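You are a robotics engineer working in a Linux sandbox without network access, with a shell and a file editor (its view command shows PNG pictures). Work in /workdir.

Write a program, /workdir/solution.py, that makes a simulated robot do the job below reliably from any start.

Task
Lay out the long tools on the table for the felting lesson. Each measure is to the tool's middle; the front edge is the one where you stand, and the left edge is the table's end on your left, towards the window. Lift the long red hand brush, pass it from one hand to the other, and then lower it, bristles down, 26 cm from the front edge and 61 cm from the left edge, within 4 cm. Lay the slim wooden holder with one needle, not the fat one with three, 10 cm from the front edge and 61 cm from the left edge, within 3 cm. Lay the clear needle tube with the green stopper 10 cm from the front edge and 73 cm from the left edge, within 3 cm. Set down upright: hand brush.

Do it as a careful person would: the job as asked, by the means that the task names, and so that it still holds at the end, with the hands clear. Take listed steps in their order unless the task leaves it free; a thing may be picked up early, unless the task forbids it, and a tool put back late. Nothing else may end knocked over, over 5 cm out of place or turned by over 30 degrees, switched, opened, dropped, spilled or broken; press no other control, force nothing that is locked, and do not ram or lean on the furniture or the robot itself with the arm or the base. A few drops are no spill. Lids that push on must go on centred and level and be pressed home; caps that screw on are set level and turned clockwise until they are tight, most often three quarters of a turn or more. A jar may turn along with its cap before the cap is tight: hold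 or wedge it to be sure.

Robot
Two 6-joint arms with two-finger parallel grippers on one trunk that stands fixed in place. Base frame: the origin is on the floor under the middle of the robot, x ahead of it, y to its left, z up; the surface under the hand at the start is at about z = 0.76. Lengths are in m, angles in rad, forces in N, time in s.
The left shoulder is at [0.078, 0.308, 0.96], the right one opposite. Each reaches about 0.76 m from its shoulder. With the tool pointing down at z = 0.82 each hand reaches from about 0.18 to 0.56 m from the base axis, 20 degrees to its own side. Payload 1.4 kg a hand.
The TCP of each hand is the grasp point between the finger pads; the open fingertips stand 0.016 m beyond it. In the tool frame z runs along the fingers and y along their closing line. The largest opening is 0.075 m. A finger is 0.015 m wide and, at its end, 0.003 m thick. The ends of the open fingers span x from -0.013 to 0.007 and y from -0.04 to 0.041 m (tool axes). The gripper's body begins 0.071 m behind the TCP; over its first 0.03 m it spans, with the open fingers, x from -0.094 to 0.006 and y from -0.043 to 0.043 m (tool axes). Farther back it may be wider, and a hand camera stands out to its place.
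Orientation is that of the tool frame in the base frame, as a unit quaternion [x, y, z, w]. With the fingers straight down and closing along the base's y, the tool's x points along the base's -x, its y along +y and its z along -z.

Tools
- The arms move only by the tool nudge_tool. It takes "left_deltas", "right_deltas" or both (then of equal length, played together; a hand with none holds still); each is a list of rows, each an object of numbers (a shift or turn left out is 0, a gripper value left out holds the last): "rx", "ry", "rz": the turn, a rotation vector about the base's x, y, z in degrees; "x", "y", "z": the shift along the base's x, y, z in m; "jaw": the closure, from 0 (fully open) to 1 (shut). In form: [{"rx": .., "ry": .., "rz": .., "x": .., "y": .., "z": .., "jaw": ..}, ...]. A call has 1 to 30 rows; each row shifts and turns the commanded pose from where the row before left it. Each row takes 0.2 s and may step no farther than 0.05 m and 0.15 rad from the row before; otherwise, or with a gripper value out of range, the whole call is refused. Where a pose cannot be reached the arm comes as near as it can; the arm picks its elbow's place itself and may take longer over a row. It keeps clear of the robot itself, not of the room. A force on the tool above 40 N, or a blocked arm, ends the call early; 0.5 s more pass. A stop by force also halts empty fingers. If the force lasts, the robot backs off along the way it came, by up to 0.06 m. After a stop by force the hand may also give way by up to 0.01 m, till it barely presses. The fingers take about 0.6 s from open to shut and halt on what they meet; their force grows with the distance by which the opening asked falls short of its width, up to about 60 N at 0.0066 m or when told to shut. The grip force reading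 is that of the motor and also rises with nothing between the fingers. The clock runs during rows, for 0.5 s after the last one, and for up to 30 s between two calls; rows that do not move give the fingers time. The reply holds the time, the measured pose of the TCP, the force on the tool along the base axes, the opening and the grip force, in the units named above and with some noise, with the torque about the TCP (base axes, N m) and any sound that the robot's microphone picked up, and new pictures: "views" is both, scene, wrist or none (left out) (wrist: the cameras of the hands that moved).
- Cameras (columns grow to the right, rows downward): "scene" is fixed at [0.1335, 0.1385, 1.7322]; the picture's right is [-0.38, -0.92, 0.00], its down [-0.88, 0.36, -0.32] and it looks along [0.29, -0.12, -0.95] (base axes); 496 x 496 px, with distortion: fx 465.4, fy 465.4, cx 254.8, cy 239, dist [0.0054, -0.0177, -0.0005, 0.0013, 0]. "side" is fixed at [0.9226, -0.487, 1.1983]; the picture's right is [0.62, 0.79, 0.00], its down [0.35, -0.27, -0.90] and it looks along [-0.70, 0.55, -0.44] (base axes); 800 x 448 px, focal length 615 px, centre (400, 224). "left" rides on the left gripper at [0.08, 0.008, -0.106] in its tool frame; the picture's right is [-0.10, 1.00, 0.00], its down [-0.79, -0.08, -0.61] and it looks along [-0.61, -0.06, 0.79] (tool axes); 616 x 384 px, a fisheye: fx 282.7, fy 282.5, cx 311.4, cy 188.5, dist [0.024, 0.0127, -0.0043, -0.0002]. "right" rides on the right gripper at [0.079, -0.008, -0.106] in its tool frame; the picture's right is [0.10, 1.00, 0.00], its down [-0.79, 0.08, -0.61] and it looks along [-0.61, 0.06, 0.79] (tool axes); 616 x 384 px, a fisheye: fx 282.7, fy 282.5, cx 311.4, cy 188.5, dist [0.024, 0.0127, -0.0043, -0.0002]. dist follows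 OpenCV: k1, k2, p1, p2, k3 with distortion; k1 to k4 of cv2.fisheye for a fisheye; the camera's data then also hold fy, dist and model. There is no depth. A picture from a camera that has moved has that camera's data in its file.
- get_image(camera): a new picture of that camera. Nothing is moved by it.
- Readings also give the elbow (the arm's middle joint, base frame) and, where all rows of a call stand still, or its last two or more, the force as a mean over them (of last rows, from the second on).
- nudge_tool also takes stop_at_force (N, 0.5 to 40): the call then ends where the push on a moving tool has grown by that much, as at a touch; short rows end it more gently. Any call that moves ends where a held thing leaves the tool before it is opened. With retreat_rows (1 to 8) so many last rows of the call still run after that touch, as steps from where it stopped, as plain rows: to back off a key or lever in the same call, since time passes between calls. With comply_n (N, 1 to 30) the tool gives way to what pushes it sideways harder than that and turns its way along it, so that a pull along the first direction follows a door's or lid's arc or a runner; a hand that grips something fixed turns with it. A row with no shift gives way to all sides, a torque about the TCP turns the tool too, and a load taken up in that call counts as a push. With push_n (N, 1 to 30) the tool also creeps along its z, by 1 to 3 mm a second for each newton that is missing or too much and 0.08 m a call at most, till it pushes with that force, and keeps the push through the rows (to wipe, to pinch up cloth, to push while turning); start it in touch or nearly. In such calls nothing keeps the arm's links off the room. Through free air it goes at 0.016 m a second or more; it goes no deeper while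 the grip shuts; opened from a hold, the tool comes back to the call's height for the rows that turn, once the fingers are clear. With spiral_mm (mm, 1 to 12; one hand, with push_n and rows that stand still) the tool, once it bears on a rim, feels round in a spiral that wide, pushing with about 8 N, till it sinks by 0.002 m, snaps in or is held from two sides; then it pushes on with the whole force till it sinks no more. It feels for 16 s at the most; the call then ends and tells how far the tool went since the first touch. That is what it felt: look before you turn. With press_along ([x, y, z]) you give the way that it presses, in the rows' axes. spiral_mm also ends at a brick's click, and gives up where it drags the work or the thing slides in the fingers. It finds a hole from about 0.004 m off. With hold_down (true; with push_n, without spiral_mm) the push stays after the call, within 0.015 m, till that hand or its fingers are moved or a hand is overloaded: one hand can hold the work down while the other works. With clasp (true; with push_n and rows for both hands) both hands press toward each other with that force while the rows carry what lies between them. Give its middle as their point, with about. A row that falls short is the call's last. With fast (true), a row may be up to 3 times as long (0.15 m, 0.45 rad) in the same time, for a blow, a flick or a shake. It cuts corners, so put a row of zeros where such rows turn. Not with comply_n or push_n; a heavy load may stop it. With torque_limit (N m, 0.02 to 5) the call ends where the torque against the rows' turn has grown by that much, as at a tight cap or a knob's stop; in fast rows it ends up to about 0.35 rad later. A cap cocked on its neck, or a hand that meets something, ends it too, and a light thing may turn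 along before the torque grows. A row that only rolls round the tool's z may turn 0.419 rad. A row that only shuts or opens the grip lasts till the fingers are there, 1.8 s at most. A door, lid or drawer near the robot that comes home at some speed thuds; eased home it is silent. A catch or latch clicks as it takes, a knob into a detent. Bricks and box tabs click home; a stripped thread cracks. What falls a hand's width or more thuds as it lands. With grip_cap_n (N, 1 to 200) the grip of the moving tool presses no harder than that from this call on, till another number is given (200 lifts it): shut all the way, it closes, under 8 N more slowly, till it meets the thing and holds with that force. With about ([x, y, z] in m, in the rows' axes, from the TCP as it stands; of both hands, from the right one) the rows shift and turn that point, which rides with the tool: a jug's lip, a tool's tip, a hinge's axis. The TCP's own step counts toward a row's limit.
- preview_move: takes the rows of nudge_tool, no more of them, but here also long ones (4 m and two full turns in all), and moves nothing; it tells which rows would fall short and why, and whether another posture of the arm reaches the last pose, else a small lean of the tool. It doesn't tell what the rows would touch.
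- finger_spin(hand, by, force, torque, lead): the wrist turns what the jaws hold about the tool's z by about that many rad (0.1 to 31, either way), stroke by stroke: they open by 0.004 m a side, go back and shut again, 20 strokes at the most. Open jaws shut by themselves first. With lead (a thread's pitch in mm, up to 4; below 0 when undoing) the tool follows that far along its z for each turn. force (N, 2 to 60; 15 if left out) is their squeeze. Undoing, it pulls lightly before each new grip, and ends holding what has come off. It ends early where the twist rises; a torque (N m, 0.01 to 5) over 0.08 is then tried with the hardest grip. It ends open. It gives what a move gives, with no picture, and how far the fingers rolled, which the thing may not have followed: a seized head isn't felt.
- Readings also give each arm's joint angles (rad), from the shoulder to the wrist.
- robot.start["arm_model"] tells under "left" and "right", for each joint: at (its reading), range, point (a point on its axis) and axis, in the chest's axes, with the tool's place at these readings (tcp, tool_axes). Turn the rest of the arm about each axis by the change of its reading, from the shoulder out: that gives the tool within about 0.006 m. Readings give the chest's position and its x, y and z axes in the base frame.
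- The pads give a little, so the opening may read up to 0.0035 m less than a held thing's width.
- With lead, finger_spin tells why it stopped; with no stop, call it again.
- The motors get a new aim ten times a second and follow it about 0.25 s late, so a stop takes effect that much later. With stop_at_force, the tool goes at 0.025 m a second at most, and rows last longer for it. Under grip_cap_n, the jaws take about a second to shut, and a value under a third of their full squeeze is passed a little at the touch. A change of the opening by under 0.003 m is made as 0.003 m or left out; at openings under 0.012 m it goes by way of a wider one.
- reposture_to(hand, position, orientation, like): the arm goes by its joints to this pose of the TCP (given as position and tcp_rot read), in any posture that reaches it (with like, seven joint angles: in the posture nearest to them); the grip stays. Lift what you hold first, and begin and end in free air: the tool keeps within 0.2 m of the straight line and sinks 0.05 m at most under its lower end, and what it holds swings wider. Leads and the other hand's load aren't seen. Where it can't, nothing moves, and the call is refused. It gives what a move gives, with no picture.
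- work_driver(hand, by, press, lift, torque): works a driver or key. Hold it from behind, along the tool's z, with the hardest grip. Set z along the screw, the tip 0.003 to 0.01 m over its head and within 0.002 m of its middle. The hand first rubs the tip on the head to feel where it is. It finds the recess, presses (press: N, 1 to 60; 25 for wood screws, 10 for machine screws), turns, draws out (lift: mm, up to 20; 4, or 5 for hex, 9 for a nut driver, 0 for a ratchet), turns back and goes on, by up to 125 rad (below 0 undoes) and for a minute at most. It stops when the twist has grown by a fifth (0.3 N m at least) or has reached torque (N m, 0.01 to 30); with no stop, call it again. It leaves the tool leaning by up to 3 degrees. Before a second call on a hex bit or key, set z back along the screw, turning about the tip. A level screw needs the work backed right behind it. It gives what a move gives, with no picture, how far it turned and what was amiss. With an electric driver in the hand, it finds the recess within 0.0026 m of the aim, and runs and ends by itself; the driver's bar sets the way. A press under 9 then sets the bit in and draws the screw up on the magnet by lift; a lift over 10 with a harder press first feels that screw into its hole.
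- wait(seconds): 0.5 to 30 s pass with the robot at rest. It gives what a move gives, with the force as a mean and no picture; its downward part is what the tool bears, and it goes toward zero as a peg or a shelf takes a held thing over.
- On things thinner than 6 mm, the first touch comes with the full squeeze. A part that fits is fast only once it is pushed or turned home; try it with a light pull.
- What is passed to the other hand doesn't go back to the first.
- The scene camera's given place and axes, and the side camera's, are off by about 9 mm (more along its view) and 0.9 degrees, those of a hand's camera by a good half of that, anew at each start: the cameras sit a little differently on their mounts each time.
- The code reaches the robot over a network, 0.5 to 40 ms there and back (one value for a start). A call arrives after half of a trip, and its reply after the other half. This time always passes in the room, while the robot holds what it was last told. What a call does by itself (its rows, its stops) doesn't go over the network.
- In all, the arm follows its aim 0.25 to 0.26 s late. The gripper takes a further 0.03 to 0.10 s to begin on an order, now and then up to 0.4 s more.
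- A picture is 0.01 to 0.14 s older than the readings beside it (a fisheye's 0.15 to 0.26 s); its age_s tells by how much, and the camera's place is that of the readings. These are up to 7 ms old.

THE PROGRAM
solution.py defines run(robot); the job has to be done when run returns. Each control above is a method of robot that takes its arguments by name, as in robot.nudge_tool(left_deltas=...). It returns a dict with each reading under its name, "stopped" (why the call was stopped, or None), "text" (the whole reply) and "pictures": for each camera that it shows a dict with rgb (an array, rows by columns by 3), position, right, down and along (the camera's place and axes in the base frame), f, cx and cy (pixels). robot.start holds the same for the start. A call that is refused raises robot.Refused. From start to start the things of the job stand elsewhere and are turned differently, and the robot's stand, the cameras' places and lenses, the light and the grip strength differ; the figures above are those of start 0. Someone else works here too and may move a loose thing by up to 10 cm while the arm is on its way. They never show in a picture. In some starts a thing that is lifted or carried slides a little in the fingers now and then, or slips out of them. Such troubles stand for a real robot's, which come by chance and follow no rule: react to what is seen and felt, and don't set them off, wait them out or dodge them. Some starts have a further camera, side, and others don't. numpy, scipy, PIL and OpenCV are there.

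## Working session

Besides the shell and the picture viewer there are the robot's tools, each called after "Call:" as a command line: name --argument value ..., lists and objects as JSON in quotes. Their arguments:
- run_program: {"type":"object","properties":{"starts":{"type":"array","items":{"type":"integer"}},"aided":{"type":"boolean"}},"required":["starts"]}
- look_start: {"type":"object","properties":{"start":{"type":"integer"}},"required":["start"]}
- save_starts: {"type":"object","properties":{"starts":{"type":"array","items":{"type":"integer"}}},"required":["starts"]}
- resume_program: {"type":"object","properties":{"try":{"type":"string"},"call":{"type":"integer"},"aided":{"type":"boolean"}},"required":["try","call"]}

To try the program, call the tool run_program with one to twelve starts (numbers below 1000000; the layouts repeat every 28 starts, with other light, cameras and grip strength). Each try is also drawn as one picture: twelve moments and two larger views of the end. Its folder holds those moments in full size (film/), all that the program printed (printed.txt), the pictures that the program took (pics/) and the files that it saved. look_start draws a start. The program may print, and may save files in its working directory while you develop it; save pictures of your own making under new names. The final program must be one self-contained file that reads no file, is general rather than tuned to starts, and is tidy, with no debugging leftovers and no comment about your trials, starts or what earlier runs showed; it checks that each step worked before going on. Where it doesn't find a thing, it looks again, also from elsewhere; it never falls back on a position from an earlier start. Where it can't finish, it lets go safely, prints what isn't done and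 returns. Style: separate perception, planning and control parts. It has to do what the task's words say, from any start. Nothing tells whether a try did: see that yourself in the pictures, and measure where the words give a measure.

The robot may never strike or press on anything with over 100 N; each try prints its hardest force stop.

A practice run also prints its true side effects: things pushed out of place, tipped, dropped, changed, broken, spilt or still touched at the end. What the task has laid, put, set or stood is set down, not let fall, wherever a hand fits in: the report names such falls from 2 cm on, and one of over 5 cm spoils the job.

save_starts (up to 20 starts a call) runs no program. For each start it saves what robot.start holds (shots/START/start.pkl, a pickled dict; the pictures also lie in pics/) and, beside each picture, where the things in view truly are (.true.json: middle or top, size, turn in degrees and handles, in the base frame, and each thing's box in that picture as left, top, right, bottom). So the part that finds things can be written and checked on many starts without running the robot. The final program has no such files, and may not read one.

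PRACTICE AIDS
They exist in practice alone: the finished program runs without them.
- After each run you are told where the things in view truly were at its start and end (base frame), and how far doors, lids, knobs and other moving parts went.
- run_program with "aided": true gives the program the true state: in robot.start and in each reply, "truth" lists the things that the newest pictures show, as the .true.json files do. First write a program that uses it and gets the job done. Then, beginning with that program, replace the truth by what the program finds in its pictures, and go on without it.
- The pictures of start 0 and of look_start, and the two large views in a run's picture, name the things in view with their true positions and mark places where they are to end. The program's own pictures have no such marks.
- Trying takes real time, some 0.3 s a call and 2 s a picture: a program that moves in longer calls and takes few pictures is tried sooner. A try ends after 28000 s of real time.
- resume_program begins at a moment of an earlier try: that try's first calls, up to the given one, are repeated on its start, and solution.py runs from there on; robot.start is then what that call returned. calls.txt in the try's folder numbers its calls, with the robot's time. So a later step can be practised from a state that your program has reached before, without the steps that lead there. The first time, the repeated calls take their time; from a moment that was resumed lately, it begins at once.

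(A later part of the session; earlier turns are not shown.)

```bash
cd /workdir && sed -n 1,620p solution.py
```

```text
"""Lays out a hand brush, a slim needle holder and a needle tube on the craft table.

The joint readings and the cameras' given places are a few degrees off, so every picture is
first registered against a map of the table's wood grain. That gives the true pose of the
camera, and of the hand that carries it, in one frame in which the table's edges and the
tools are measured too. Poses are 4 x 4 matrices in that frame; lengths are in m.
"""
import contextlib
import functools
import itertools
from dataclasses import dataclass

import cv2
import numpy as np
from scipy import ndimage
from scipy.optimize import least_squares
from scipy.spatial.transform import Rotation

HANDS = ("left", "right")
TABLE_Z = 0.76
FARTHEST_REACH = 0.66  # things beyond it are none of the job's
UP = np.array([0.0, 0.0, 1.0])


class Failure(Exception):
    """A step that cannot be finished."""


class Setback(Failure):
    """A step that went wrong, and can be begun again."""


@dataclass(frozen=True)
class Tool:
    """A thing of the job. The long axis of its frame is x, and its middle is at x = y = 0."""

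    name: str
    spot: tuple  # where it belongs: from the front edge, and from the left edge
    tolerance: float
    box: tuple  # two opposite corners of its bulk
    radius: float  # of the part that is gripped
    widths: tuple  # what the fingers may read when they hold it
    squeeze: float  # the cap on the grip, in N

    def distance(self, place, points):
        """How far points are from the tool's bulk when it is at a place."""
        local = apply(inverse(place), points)
        return np.linalg.norm(local - np.clip(local, *self.box), axis=-1)


BRUSH = Tool("hand brush", spot=(0.26, 0.61), tolerance=0.04,
             box=((-0.14, -0.019, 0.0), (0.143, 0.019, 0.075)),
             radius=0.0175, widths=(0.013, 0.066), squeeze=200.0)
HOLDER = Tool("slim needle holder", spot=(0.10, 0.61), tolerance=0.03,
              box=((-0.05, -0.006, -0.006), (0.095, 0.006, 0.006)),
              radius=0.006, widths=(0.005, 0.015), squeeze=20.0)
TUBE = Tool("needle tube", spot=(0.10, 0.73), tolerance=0.03,
            box=((-0.052, -0.009, -0.009), (0.052, 0.009, 0.009)),
            radius=0.009, widths=(0.011, 0.024), squeeze=20.0)
TOOLS = (BRUSH, HOLDER, TUBE)


# ==================================================================================================
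# Geometry
# ==================================================================================================

def pose(position=(0.0, 0.0, 0.0), yaw=0.0, pitch=0.0, roll=0.0):
    """A pose from a position and turns, in degrees, about z, then y, then x."""
    result = np.eye(4)
    result[:3, :3] = Rotation.from_euler("ZYX", [yaw, pitch, roll], degrees=True).as_matrix()
    result[:3, 3] = position
    return result


def tool_pose(position, heading, lean=0.0, bank=0.0):
    """A hand that points down, faces along heading, and leans its fingers that way."""
    return pose(position, heading, 0.0, bank) @ pose(pitch=180.0 - lean)


def apply(frame, points):
    return np.asarray(points) @ frame[:3, :3].T + frame[:3, 3]


def inverse(frame):
    return np.linalg.inv(frame)


def shifted(frame, shift):
    return pose(shift) @ frame


def disturbed(frame, change, pivot=None):
    """The frame shifted by change[:3] and turned about pivot by the rotation vector change[3:]."""
    pivot = frame[:3, 3] if pivot is None else pivot
    motion = np.eye(4)
    motion[:3, :3] = Rotation.from_rotvec(change[3:]).as_matrix()
    motion[:3, 3] = pivot + change[:3] - motion[:3, :3] @ pivot
    return motion @ frame


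def difference(start, end):
    """The shift and rotation vector that take start to end."""
    turn = Rotation.from_matrix(end[:3, :3] @ start[:3, :3].T).as_rotvec()
    return np.concatenate([end[:3, 3] - start[:3, 3], turn])


def gap(start, end):
    """The distance and the angle, in degrees, between two poses."""
    change = difference(start, end)
    return np.linalg.norm(change[:3]), np.degrees(np.linalg.norm(change[3:]))


def heading_of(direction):
    return float(np.degrees(np.arctan2(direction[1], direction[0])))


def wrapped(degrees):
    return (degrees + 180.0) % 360.0 - 180.0


def lattice(low, high, step=0.015):
    """Points that fill a box."""
    axes = [np.linspace(a, b, int((b - a) / step) + 2) for a, b in zip(low, high)]
    return np.stack(np.meshgrid(*axes), -1).reshape(-1, 3)


def principal_axis(points):
    """The middle, direction and length of a long patch of points."""
    way = np.linalg.svd(points - points.mean(0), full_matrices=False)[2][0]
    along = (points - points.mean(0)) @ way
    return points.mean(0) + way * (along.max() + along.min()) / 2, way, np.ptp(along)


# ==================================================================================================
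# Perception: pictures and the map of the table
# ==================================================================================================

CELL = 0.0015
EDGE_EVIDENCE = 1.0  # the least sum of brightness slopes that counts as an edge of the table
# A doubt is the likely error of a pose: three shifts and three turns.
FIXED_CAMERA_DOUBT = np.array([0.008] * 3 + [np.radians(0.9)] * 3)
HAND_DOUBT = np.array([0.005] * 3 + [np.radians(3.0)] * 3)


def blur(image, sigma):
    return cv2.GaussianBlur(np.asarray(image, np.float32), (0, 0), sigma)


def masked_blur(image, mask, sigma):
    """The local mean of an image over the pixels of a mask."""
    mask = mask.astype(np.float32)
    mask = mask[..., None] * np.ones(image.shape[2], np.float32) if image.ndim == 3 else mask
    return blur(image * mask, sigma) / (blur(mask, sigma) + 1e-4)


def grown(mask, cells):
    disc = cv2.getStructuringElement(cv2.MORPH_ELLIPSE, (2 * cells + 1,) * 2)
    return cv2.dilate(mask.astype(np.uint8), disc) > 0


def shrunk(mask, cells):
    return ~grown(~mask, cells)


def sample(image, pixels):
    """The image's values at a 2-D array of pixels; 0 outside of it."""
    return cv2.remap(np.asarray(image, np.float32), pixels.astype(np.float32), None,
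                     cv2.INTER_LINEAR)


class View:
    """A picture, with its lens and with the error of the pose that was read for it."""

    def __init__(self, picture, read_tool=None, mount_shift=np.zeros(3)):
        self.rgb = np.asarray(picture["rgb"], np.float32)
        self.focal = np.array([picture["f"], picture.get("fy", picture["f"])], float)
        self.middle = np.array([picture["cx"], picture["cy"]], float)
        self.dist = np.array(picture.get("dist", np.zeros(5)), float)
        self.fisheye = picture.get("model") == "fisheye"
        self.read_camera = pose(picture["position"])
        axes = np.array([picture["right"], picture["down"], picture["along"]]).T
        self.read_camera[:3, :3] = Rotation.from_matrix(axes).as_matrix()
        self.read_tool = read_tool
        self.on_hand = read_tool is not None
        if self.on_hand:
            self.read_camera[:3, 3] += read_tool[:3, :3] @ mount_shift
        self.pivot = (read_tool if self.on_hand else self.read_camera)[:3, 3]
        self.doubt = HAND_DOUBT if self.on_hand else FIXED_CAMERA_DOUBT
        self.error = np.zeros(6)
        self.registered = False
        self.colours = Colours(self)

    def camera(self, error=None):
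        return disturbed(self.read_camera, self.error if error is None else error, self.pivot)

    def project(self, points):
        x, y, z = np.moveaxis(apply(inverse(self.camera()), points), -1, 0)
        return self.pixels_of(x, y, z)

    def pixels_of(self, x, y, z):
        """The pixels of points given in the camera's axes."""
        if self.fisheye:
            radius = np.hypot(x, y) + 1e-12
            angle = np.minimum(np.arctan2(radius, z), 1.5)
            scale = angle * np.polyval([*self.dist[::-1], 1.0], angle * angle) / radius
            u, v = x * scale, y * scale
        else:
            k1, k2, p1, p2, k3 = self.dist
            a, b = (np.clip(c / np.maximum(z, 1e-6), -1.2, 1.2) for c in (x, y))
            square = a * a + b * b
            scale = np.polyval([k3, k2, k1, 1.0], square)
            u = a * scale + 2 * p1 * a * b + p2 * (square + 2 * a * a)
            v = b * scale + 2 * p2 * a * b + p1 * (square + 2 * b * b)
        return np.stack([u, v], -1) * self.focal + self.middle

    def rays(self, pixels):
        """The unit rays of pixels, in the camera's axes."""
        flat = ((np.reshape(pixels, (-1, 1, 2)) - self.middle) / self.focal).astype(np.float64)
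        undistort = cv2.fisheye.undistortPoints if self.fisheye else cv2.undistortPoints
        rays = np.column_stack([undistort(flat, np.eye(3), self.dist)[:, 0], np.ones(len(flat))])
        return rays / np.linalg.norm(rays, axis=1, keepdims=True)

    def lines_through(self, pixels):
        """The lines of sight of pixels, as pairs of an origin and a direction."""
        camera = self.camera()
        rays = self.rays(pixels) @ camera[:3, :3].T if len(pixels) else np.zeros((0, 3))
        return np.stack([np.broadcast_to(camera[:3, 3], rays.shape), rays], 1)

    def rays_to(self, points):
        rays = apply(inverse(self.camera()), points)
        return rays / np.linalg.norm(rays, axis=-1, keepdims=True)

    def on_plane(self, rays, height=TABLE_Z, error=None):
        """Where rays meet a level plane."""
        camera = self.camera(error)
        rays = rays @ camera[:3, :3].T
        reach = (height - camera[2, 3]) / np.minimum(rays[:, 2], -1e-3)
        return camera[:3, 3] + rays * reach[:, None]


class Colours:
    """A picture's pixels sorted by colour, reckoned from the colour of the table's wood."""

    def __init__(self, view):
        logs = np.log(blur(view.rgb, 0.6) + 6.0)
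        self.light = np.log(view.rgb.mean(2) + 6.0)
        shades = np.dstack([-np.diff(logs, axis=2), logs.mean(2)])
        rows, columns = np.mgrid[0:view.rgb.shape[0], 0:view.rgb.shape[1]]
        off_axis = np.hypot(columns - view.middle[0], rows - view.middle[1]) / view.focal[0]
        self.inside = off_axis < 1.08
        self.redness, self.yellowness, self.brightness = np.moveaxis(
            shades - self.shade_of_table(view, shades), 2, 0)
        self.red = (self.inside & (self.redness > 0.38)
                    & (self.yellowness < 0.5 * self.redness - 0.15))
        self.green = (self.inside & (self.redness < -0.4) & (self.yellowness > -0.05)
                      & (self.brightness > -1.6))
        self.olive = self.inside & (blur(self.yellowness - self.redness, 1.0) > 0.1) & ~self.green
        self.dark = (self.brightness < -0.75) & (self.redness < 0.2) & (self.yellowness < 0.08)
        wood = ((np.abs(self.redness) < 0.14) & (np.abs(self.yellowness) < 0.15)
                & (self.redness + self.yellowness > -0.2) & (self.brightness > -0.95) & self.inside)
        self.wood = shrunk(blur(wood, 1.5) > 0.6, 2) & ~grown(self.red | self.dark, 3)

    def shade_of_table(self, view, shades):
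        """The usual redness, yellowness and brightness of the wood straight before the robot."""
        cells = np.argwhere(self.inside[::5, ::5]) * 5
        x, y, _ = view.on_plane(view.rays(cells[:, ::-1])).T
        shades = shades[tuple(cells.T)]
        plain = (shades[:, 0] < 0.5) & (shades[:, 2] > np.log(60.0))
        ahead = (x > 0.36) & (x < 0.62) & (np.abs(y) < 0.55)
        shades = next((shades[mask] for mask in (plain & ahead, plain) if mask.sum() > 50), shades)
        warmth = shades[:, 0] + shades[:, 1]
        wood = shades[warmth > np.percentile(warmth, 80) - 0.2]
        return [*np.median(wood[:, :2], axis=0), np.percentile(wood[:, 2], 70)]


class Grid:
    """Square cells on a level plane: rows run along x, columns along y."""

    def __init__(self, low, high, cell=CELL):
        self.low, self.cell = np.array(low, float), cell
        self.shape = tuple(np.round((np.array(high) - low) / cell).astype(int))

    def points(self, height=TABLE_Z):
        cells = np.moveaxis(np.indices(self.shape), 0, -1)
        return self.place(cells, height)

    def place(self, cells, height=TABLE_Z):
        flat = self.low + np.asarray(cells) * self.cell
        return np.concatenate([flat, np.full(flat.shape[:-1] + (1,), height)], -1)


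class Plan:
    """A picture redrawn as seen from straight above, on a grid at some height."""

    def __init__(self, view, grid, height=TABLE_Z):
        self.pixels = view.project(grid.points(height)).astype(np.float32)
        along_x, along_y = np.gradient(self.pixels, axis=(0, 1))
        area = np.abs(along_x[..., 0] * along_y[..., 1] - along_x[..., 1] * along_y[..., 0])
        self.finest = np.sqrt(np.maximum((along_x ** 2).sum(-1), (along_y ** 2).sum(-1))) + 1e-6
        self.sharpness = area / self.finest / grid.cell / 1000.0  # pixels per mm, at the worst
        self.seen = sample(view.colours.inside, self.pixels) > 0.99

    def draw(self, image):
        """The image on the grid, smoothed where a cell covers several pixels."""
        share = np.clip((self.finest - 1.2) / 2.0, 0.0, 1.0)
        share = share[..., None] if image.ndim == 3 else share
        sharp, smooth = sample(image, self.pixels), sample(blur(image, 1.4), self.pixels)
        return (1 - share) * sharp + share * smooth


class Grain:
    """The wood grain of the table with even contrast, and how well each cell of it is known."""

    def __init__(self, pattern, weight):
        self.pattern, self.weight = pattern.astype(np.float32), weight.astype(np.float32)

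    @classmethod
    def of(cls, view, grid, on_table):
        plan = Plan(view, grid)
        known = (sample(view.colours.wood, plan.pixels) > 0.99) & (plan.sharpness > 0.22) & on_table
        light = plan.draw(view.colours.light)
        band = masked_blur(light, known, 0.9) - masked_blur(light, known, 5.0)
        band = np.clip(band / (np.sqrt(masked_blur(band * band, known, 10.0)) + 0.004), -2.5, 2.5)
        return cls(band * known, known * np.minimum(plan.sharpness, 0.9) ** 2)

    def match(self, other, reach, half=20, limit=140):
        """Patches of this grain found in another: their cells, shifts and weighting matrices."""
        mine, theirs = (self.weight > 0).astype(np.float32), (other.weight > 0).astype(np.float32)
        share = cv2.blur(mine * theirs, (2 * half + 1,) * 2)
        share[:half], share[-half:], share[:, :half], share[:, -half:] = 0, 0, 0, 0
        stride = max(12, int(np.sqrt((share > 0.6).sum() / limit)))
        pattern, known = np.pad(other.pattern, reach), np.pad(theirs, reach)
        cells, shifts, weights = [], [], []
        for row, column in np.argwhere(share[::stride, ::stride] > 0.6) * stride:
            patch = np.s_[row - half:row + half + 1, column - half:column + half + 1]
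            window = np.s_[row - half:row + half + 2 * reach + 1,
                           column - half:column + half + 2 * reach + 1]
            peak = correlation_peak(self.pattern[patch], mine[patch],
                                    pattern[window], known[window])
            if peak is not None:
                cells.append((row, column))
                shifts.append(peak[0] - reach)
                weights.append(peak[1])
        return (np.reshape(cells, (-1, 2)), np.reshape(shifts, (-1, 2)),
                np.reshape(weights, (-1, 2, 2)))


def correlation_peak(patch, patch_known, window, window_known):
    """Where a patch fits best in a window, and a matrix that weighs misses of that place."""
    def slide(big, small):
        return cv2.matchTemplate(big, small, cv2.TM_CCORR)

    energy = slide(window * window, patch_known) * slide(window_known, patch * patch)
    score = slide(window, patch) / np.sqrt(np.maximum(energy, (0.35 * patch.size) ** 2))
    row, column = np.unravel_index(np.argmax(score), score.shape)
    top = score[row, column]
    if top < 0.4 or not (0 < row < score.shape[0] - 1 and 0 < column < score.shape[1] - 1):
        return None
    near = score[row - 1:row + 2, column - 1:column + 2].astype(float)
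    slope = np.array([near[2, 1] - near[0, 1], near[1, 2] - near[1, 0]]) / 2
    twist = (near[0, 2] + near[2, 0] - near[0, 0] - near[2, 2]) / 4
    bend = np.array([[2 * top - near[0, 1] - near[2, 1], twist],
                     [twist, 2 * top - near[1, 0] - near[1, 2]]])
    sizes, ways = np.linalg.eigh(bend)
    if sizes[0] <= 1e-4:
        return None
    spread = np.hypot(0.25, 0.15 * np.sqrt(max(1.0 - top, 0.05) / sizes)) * CELL
    offset = np.clip(np.linalg.solve(bend, slope), -1.0, 1.0)
    return np.array([row, column]) + offset, ways.T / spread[:, None]


class TableMap:
    """The table's grain and edges, pieced together from pictures; it registers further ones."""

    def __init__(self):
        self.grid = Grid((0.12, -0.70), (0.90, 0.90))
        self.on_table = np.ones(self.grid.shape, bool)
        self.total = np.zeros(self.grid.shape, np.float32)
        self.weight = np.zeros(self.grid.shape, np.float32)
        self.random = np.random.default_rng(0)

    def grain_of(self, view):
        return Grain.of(view, self.grid, self.on_table)

    def add(self, view):
        grain = self.grain_of(view)
        self.total += grain.pattern * grain.weight
        self.weight += grain.weight

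    def build(self, views):
        """Registers the views with the first and with each other; returns those that fit."""
        placed, waiting = views[:1], list(views[1:])
        self.redraw(placed)
        for view in waiting * 2:
            if not view.registered and self.register(view, looseness=(5.0, 1.3)):
                self.add(view)
                placed.append(view)
        for _ in range(2 if len(placed) > 1 else 0):
            self.adjust(placed)
        self.redraw(placed)
        return placed

    def redraw(self, views):
        self.total[:], self.weight[:] = 0.0, 0.0
        for view in views:
            view.registered = True
            self.add(view)

    def register(self, view, looseness=(1.5, 1.0)):
        """Finds the error of a view's pose; tells whether enough of the grain agrees with it."""
        doubt = view.doubt * np.repeat(looseness, 3)
        known = Grain(self.total / np.maximum(self.weight, 1e-6), self.weight)
        guess = view.error
        for reach, tolerance in ((50, 0.005), (8, 0.003), (4, 0.002)):
            cells, shifts, weights = self.grain_of(view).match(known, reach)
            if len(cells) < 8:
                break
            rays = view.rays_to(self.grid.place(cells))
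            targets = self.grid.place(cells + shifts)

            def misses(error):
                return (view.on_plane(rays, error=error) - targets)[:, :2]

            start, agree = self.consensus(misses, view.error, doubt, tolerance)
            if agree.sum() < 8:
                break
            view.error = least_squares(
                lambda error: np.concatenate([weighted(weights, misses(error))[agree].ravel(),
                                              error / doubt]),
                start, loss="soft_l1", x_scale=doubt).x
        else:
            view.registered = agree.mean() > 0.45 and np.abs(view.error / doubt).max() < 4.0
        if not view.registered:
            view.error = guess
        return view.registered

    def consensus(self, misses, error, doubt, tolerance):
        """The pose error on which most matches agree, and which matches these are."""
        now = misses(error)
        rates = np.stack([misses(error + step) - now for step in 0.01 * np.diag(doubt)], -1) / 0.01
        picks = self.random.integers(len(now), size=(1500, 3))
        picked = rates[picks].reshape(-1, 6, 6) / 0.002
        wanted = -now[picks].reshape(-1, 6, 1) / 0.002
        across = picked.transpose(0, 2, 1)
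        steps = np.linalg.solve(across @ picked + np.eye(6), across @ wanted)[..., 0]
        left = np.linalg.norm(now + np.einsum("nij,kj->kni", rates, steps), axis=2)
        best = np.argmax(np.maximum(1.0 - (left / (1.5 * tolerance)) ** 2, 0.0).sum(1))
        return error + steps[best] * doubt, left[best] < 1.5 * tolerance

    def adjust(self, views):
        """Spreads the errors over all views, so that their readings together fix the frame."""
        grains = [self.grain_of(view) for view in views]
        ties = []
        for i, j in itertools.combinations(range(len(views)), 2):
            cells, shifts, weights = grains[i].match(grains[j], 4, limit=70)
            if len(cells) >= 6:
                ties.append((i, views[i].rays_to(self.grid.place(cells)),
                             j, views[j].rays_to(self.grid.place(cells + shifts)), weights))
        doubts = np.array([view.doubt for view in views])

        def residuals(scaled):
            errors = scaled.reshape(-1, 6) * doubts
            parts = [scaled]
            for i, rays_i, j, rays_j, weights in ties:
                miss = weighted(weights, views[i].on_plane(rays_i, error=errors[i])[:, :2]
                                - views[j].on_plane(rays_j, error=errors[j])[:, :2])
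                damping = (1.0 + (miss ** 2).sum(1, keepdims=True) / 4) ** 0.35
                parts.append((0.5 * miss / damping).ravel())
            return np.concatenate(parts)

        start = np.array([view.error for view in views]) / doubts
        best = least_squares(residuals, start.ravel(), max_nfev=25).x.reshape(-1, 6)
        for view, error in zip(views, best * doubts):
            view.error = error

    def find_corner(self, views):
        """The pose of the table's front left corner (x into the table, y off its end), or None."""
        points = self.grid.points()
        slopes = np.zeros((2,) + self.grid.shape, np.float32)
        for view in views:
            plan = Plan(view, self.grid)
            usable = shrunk(plan.seen & (plan.sharpness > 0.2), 4)
            light = blur(plan.draw(view.colours.light), 1.2)
            slopes += np.clip(np.gradient(light), -0.05, 0.05) * usable
        agreement = self.agreement(views)
        for axis, inward in ((0, 14), (1, -14)):
            inner, outer = np.roll(agreement, -inward, axis), np.roll(agreement, inward, axis)
            slopes[axis] *= np.clip(inner - outer, 0.0, 0.5)
        front_evidence, front, skew = self.strongest_line(
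            slopes[0], points[..., 0], points[..., 1], np.arange(-0.1, 0.1, 0.002))
        depth = points[..., 0] - front - skew * points[..., 1]
        strip = (depth > 0.01) & (depth < 0.28) & (points[..., 1] > 0.3)
        left_evidence, left, _ = self.strongest_line(
            -slopes[1] * strip, points[..., 1], depth - 0.14, np.linspace(-0.02, 0.02, 9) - skew)
        if min(front_evidence, left_evidence) < EDGE_EVIDENCE:
            return None
        left += 0.14 * skew
        corner = pose((front + skew * left, left, TABLE_Z), -np.degrees(np.arctan(skew)))
        inside = apply(inverse(corner), points)
        self.on_table = (inside[..., 0] > 0.002) & (inside[..., 1] < -0.002)
        return corner

    def agreement(self, views):
        """How alike the views' grain is, cell by cell: high on the table, nil off it."""
        patterns = np.array([self.grain_of(view).pattern for view in views])
        count = (patterns != 0).sum(0)
        products = patterns.sum(0) ** 2 - (patterns ** 2).sum(0)
        return blur(products, 7.0) / (blur(count * (count - 1), 7.0) + 0.5)

    @staticmethod
    def strongest_line(slope, across, along, skews):
        """The line across = offset + skew * along with the most slope: (that sum, offset, skew)."""
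        cells = np.nonzero(slope)
        best = (0.0, 0.0, 0.0)
        for skew in skews:
            bins = np.maximum((across[cells] - skew * along[cells]) / CELL + 0.5, 0.0).astype(int)
            sums = ndimage.gaussian_filter1d(np.bincount(bins, slope[cells], minlength=1), 0.8)
            best = max(best, (sums.max(), sums.argmax() * CELL, skew))
        return best


def weighted(weights, misses):
    return np.einsum("nij,nj->ni", weights, misses)


# ==================================================================================================
# Perception: fingertips and tools
# ==================================================================================================

OPEN_FINGERTIPS = np.array([[0.0068, -0.039, 0.015], [0.0068, 0.039, 0.015]])


def find_fingertips(views):
    """The pixels of the open fingertips: the top ends of what stays dark in all pictures."""
    brightness = np.percentile([view.colours.brightness for view in views], 70, axis=0)
    tips = []
    for column, row in views[0].pixels_of(*apply(tool_to_camera(views[0]), OPEN_FINGERTIPS).T):
        top, left = int(row) - 45, int(column) - 45
        window = brightness[top:top + 100, left:left + 90]
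        finger, table = np.percentile(window[70:], 15), np.median(window[:20])
        level = np.log((np.exp(finger) + np.exp(table)) / 2)
        fine = cv2.resize(window, None, fx=4, fy=4, interpolation=cv2.INTER_LINEAR)
        labels, _ = ndimage.label(grown(shrunk(fine < level, 6), 6))
        counts = np.bincount(labels[-1], minlength=2)[1:]
        cells = np.argwhere(labels == 1 + np.argmax(counts))
        if table - finger < 0.4 or counts.max() == 0 or cells[:, 0].min() == 0:
            return None
        end = cells[cells[:, 0] <= cells[:, 0].min() + 6]
        tips.append([left + (end[:, 1].mean() - 1.5) / 4, top + (end[:, 0].min() - 2.0) / 4])
    return np.array(tips)


def tool_to_camera(view):
    return inverse(view.read_camera) @ view.read_tool


def measure_mount(views):
    """How far a hand's camera sits from its given place (tool axes); nil if unclear."""
    tips = find_fingertips(views)
    if tips is None:
        return np.zeros(3)
    frame = tool_to_camera(views[0])
    fit = least_squares(
        lambda shift: (views[0].pixels_of(*apply(frame, OPEN_FINGERTIPS - shift).T) - tips).ravel(),
        np.zeros(3))
    return fit.x if np.abs(fit.fun).max() < 4.0 and np.abs(fit.x).max() < 0.022 else np.zeros(3)


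# The brush's frame: x towards the head, z up from the bristles' tips, the origin at its middle.
BRUSH_SPINE = np.array([(x, 0.0, np.interp(x, [-0.14, 0.02], [0.067, 0.053]))
                        for x in np.linspace(-0.13, 0.135, 19)])
BRUSH_PIVOT = np.array([0.0, 0.0, 0.052])
BRUSH_HEAD_CORNERS = list(itertools.product((-0.018, 0.142), (-0.018, 0.018), (0.0, 0.0585)))
BRISTLE_BOX = np.array([(-0.02, -0.021, 0.0), (0.145, 0.021, 0.046)])
STANDING_DOUBT = np.array([0.05, 0.05, 0.002, *np.radians([1.0, 1.0, 20.0])])
FALLEN_DOUBT = np.array([0.05, 0.05, 0.002, *np.radians([2.0, 1.5, 20.0])])
HELD_DOUBT = np.array([0.015, 0.004, 0.008, *np.radians([0.7, 8.0, 3.0])])
# How it can rest: on its bristles, on either side, on either edge of its back, and on its back.
BRUSH_RESTS = tuple(
    pose((0.0, 0.0, height), pitch=pitch, roll=roll) @ pose(-BRUSH_PIVOT)
    for height, pitch, roll in ((0.052, 0.0, 0.0), (0.018, 0.0, 90.0), (0.018, 0.0, -90.0),
                                (0.017, 2.3, 150.0), (0.017, 2.3, -150.0), (0.015, 3.4, 180.0)))
REST_ODDS = (1.0, 0.95, 0.95, 0.87, 0.87, 0.95)


def rounded_box(offsets, half_sizes, radius):
    """The signed distance from a box with round edges, at offsets from its middle."""
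    excess = np.stack([np.abs(o) - h + radius for o, h in zip(offsets, half_sizes)], -1)
    outside = np.linalg.norm(np.maximum(excess, 0.0), axis=-1)
    return outside + np.minimum(excess.max(-1), 0.0) - radius


def brush_distance(points):
    """The signed distance of points, in the brush's frame, from its red head and handle."""
    x, y, z = np.moveaxis(points, -1, 0)
    head = rounded_box((x - 0.062, y, z - 0.052),
                       (0.080, np.interp(x, [0.095, 0.142], [0.0175, 0.0132]), 0.0065), 0.003)
    share = np.clip(-x / 0.139, 0.0, 1.0)
    handle = rounded_box((x + 0.069, y, z - 0.058 - 0.0095 * share),
                         (0.070, 0.0117 - 0.0018 * share, 0.0102 - 0.0022 * share), 0.008)
    return np.minimum(head, handle)


def lines_in(frame, lines):
    """The origins and directions, in a frame's axes, of lines given as pairs of these."""
    return apply(inverse(frame), lines[:, 0]), lines[:, 1] @ frame[:3, :3]


def is_upright(brush):
    return brush[2, 2] > np.cos(np.radians(15.0))


def way_of_resting(brush):
    return int(np.argmax([rest[2, :3] @ brush[2, :3] for rest in BRUSH_RESTS]))


def at_rest(brush):
    """The nearest pose in which the brush can stand or lie on the table."""
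    place = pose((*apply(brush, BRUSH_PIVOT)[:2], TABLE_Z), heading_of(brush[:, 0]))
    return place @ BRUSH_RESTS[way_of_resting(brush)]
```

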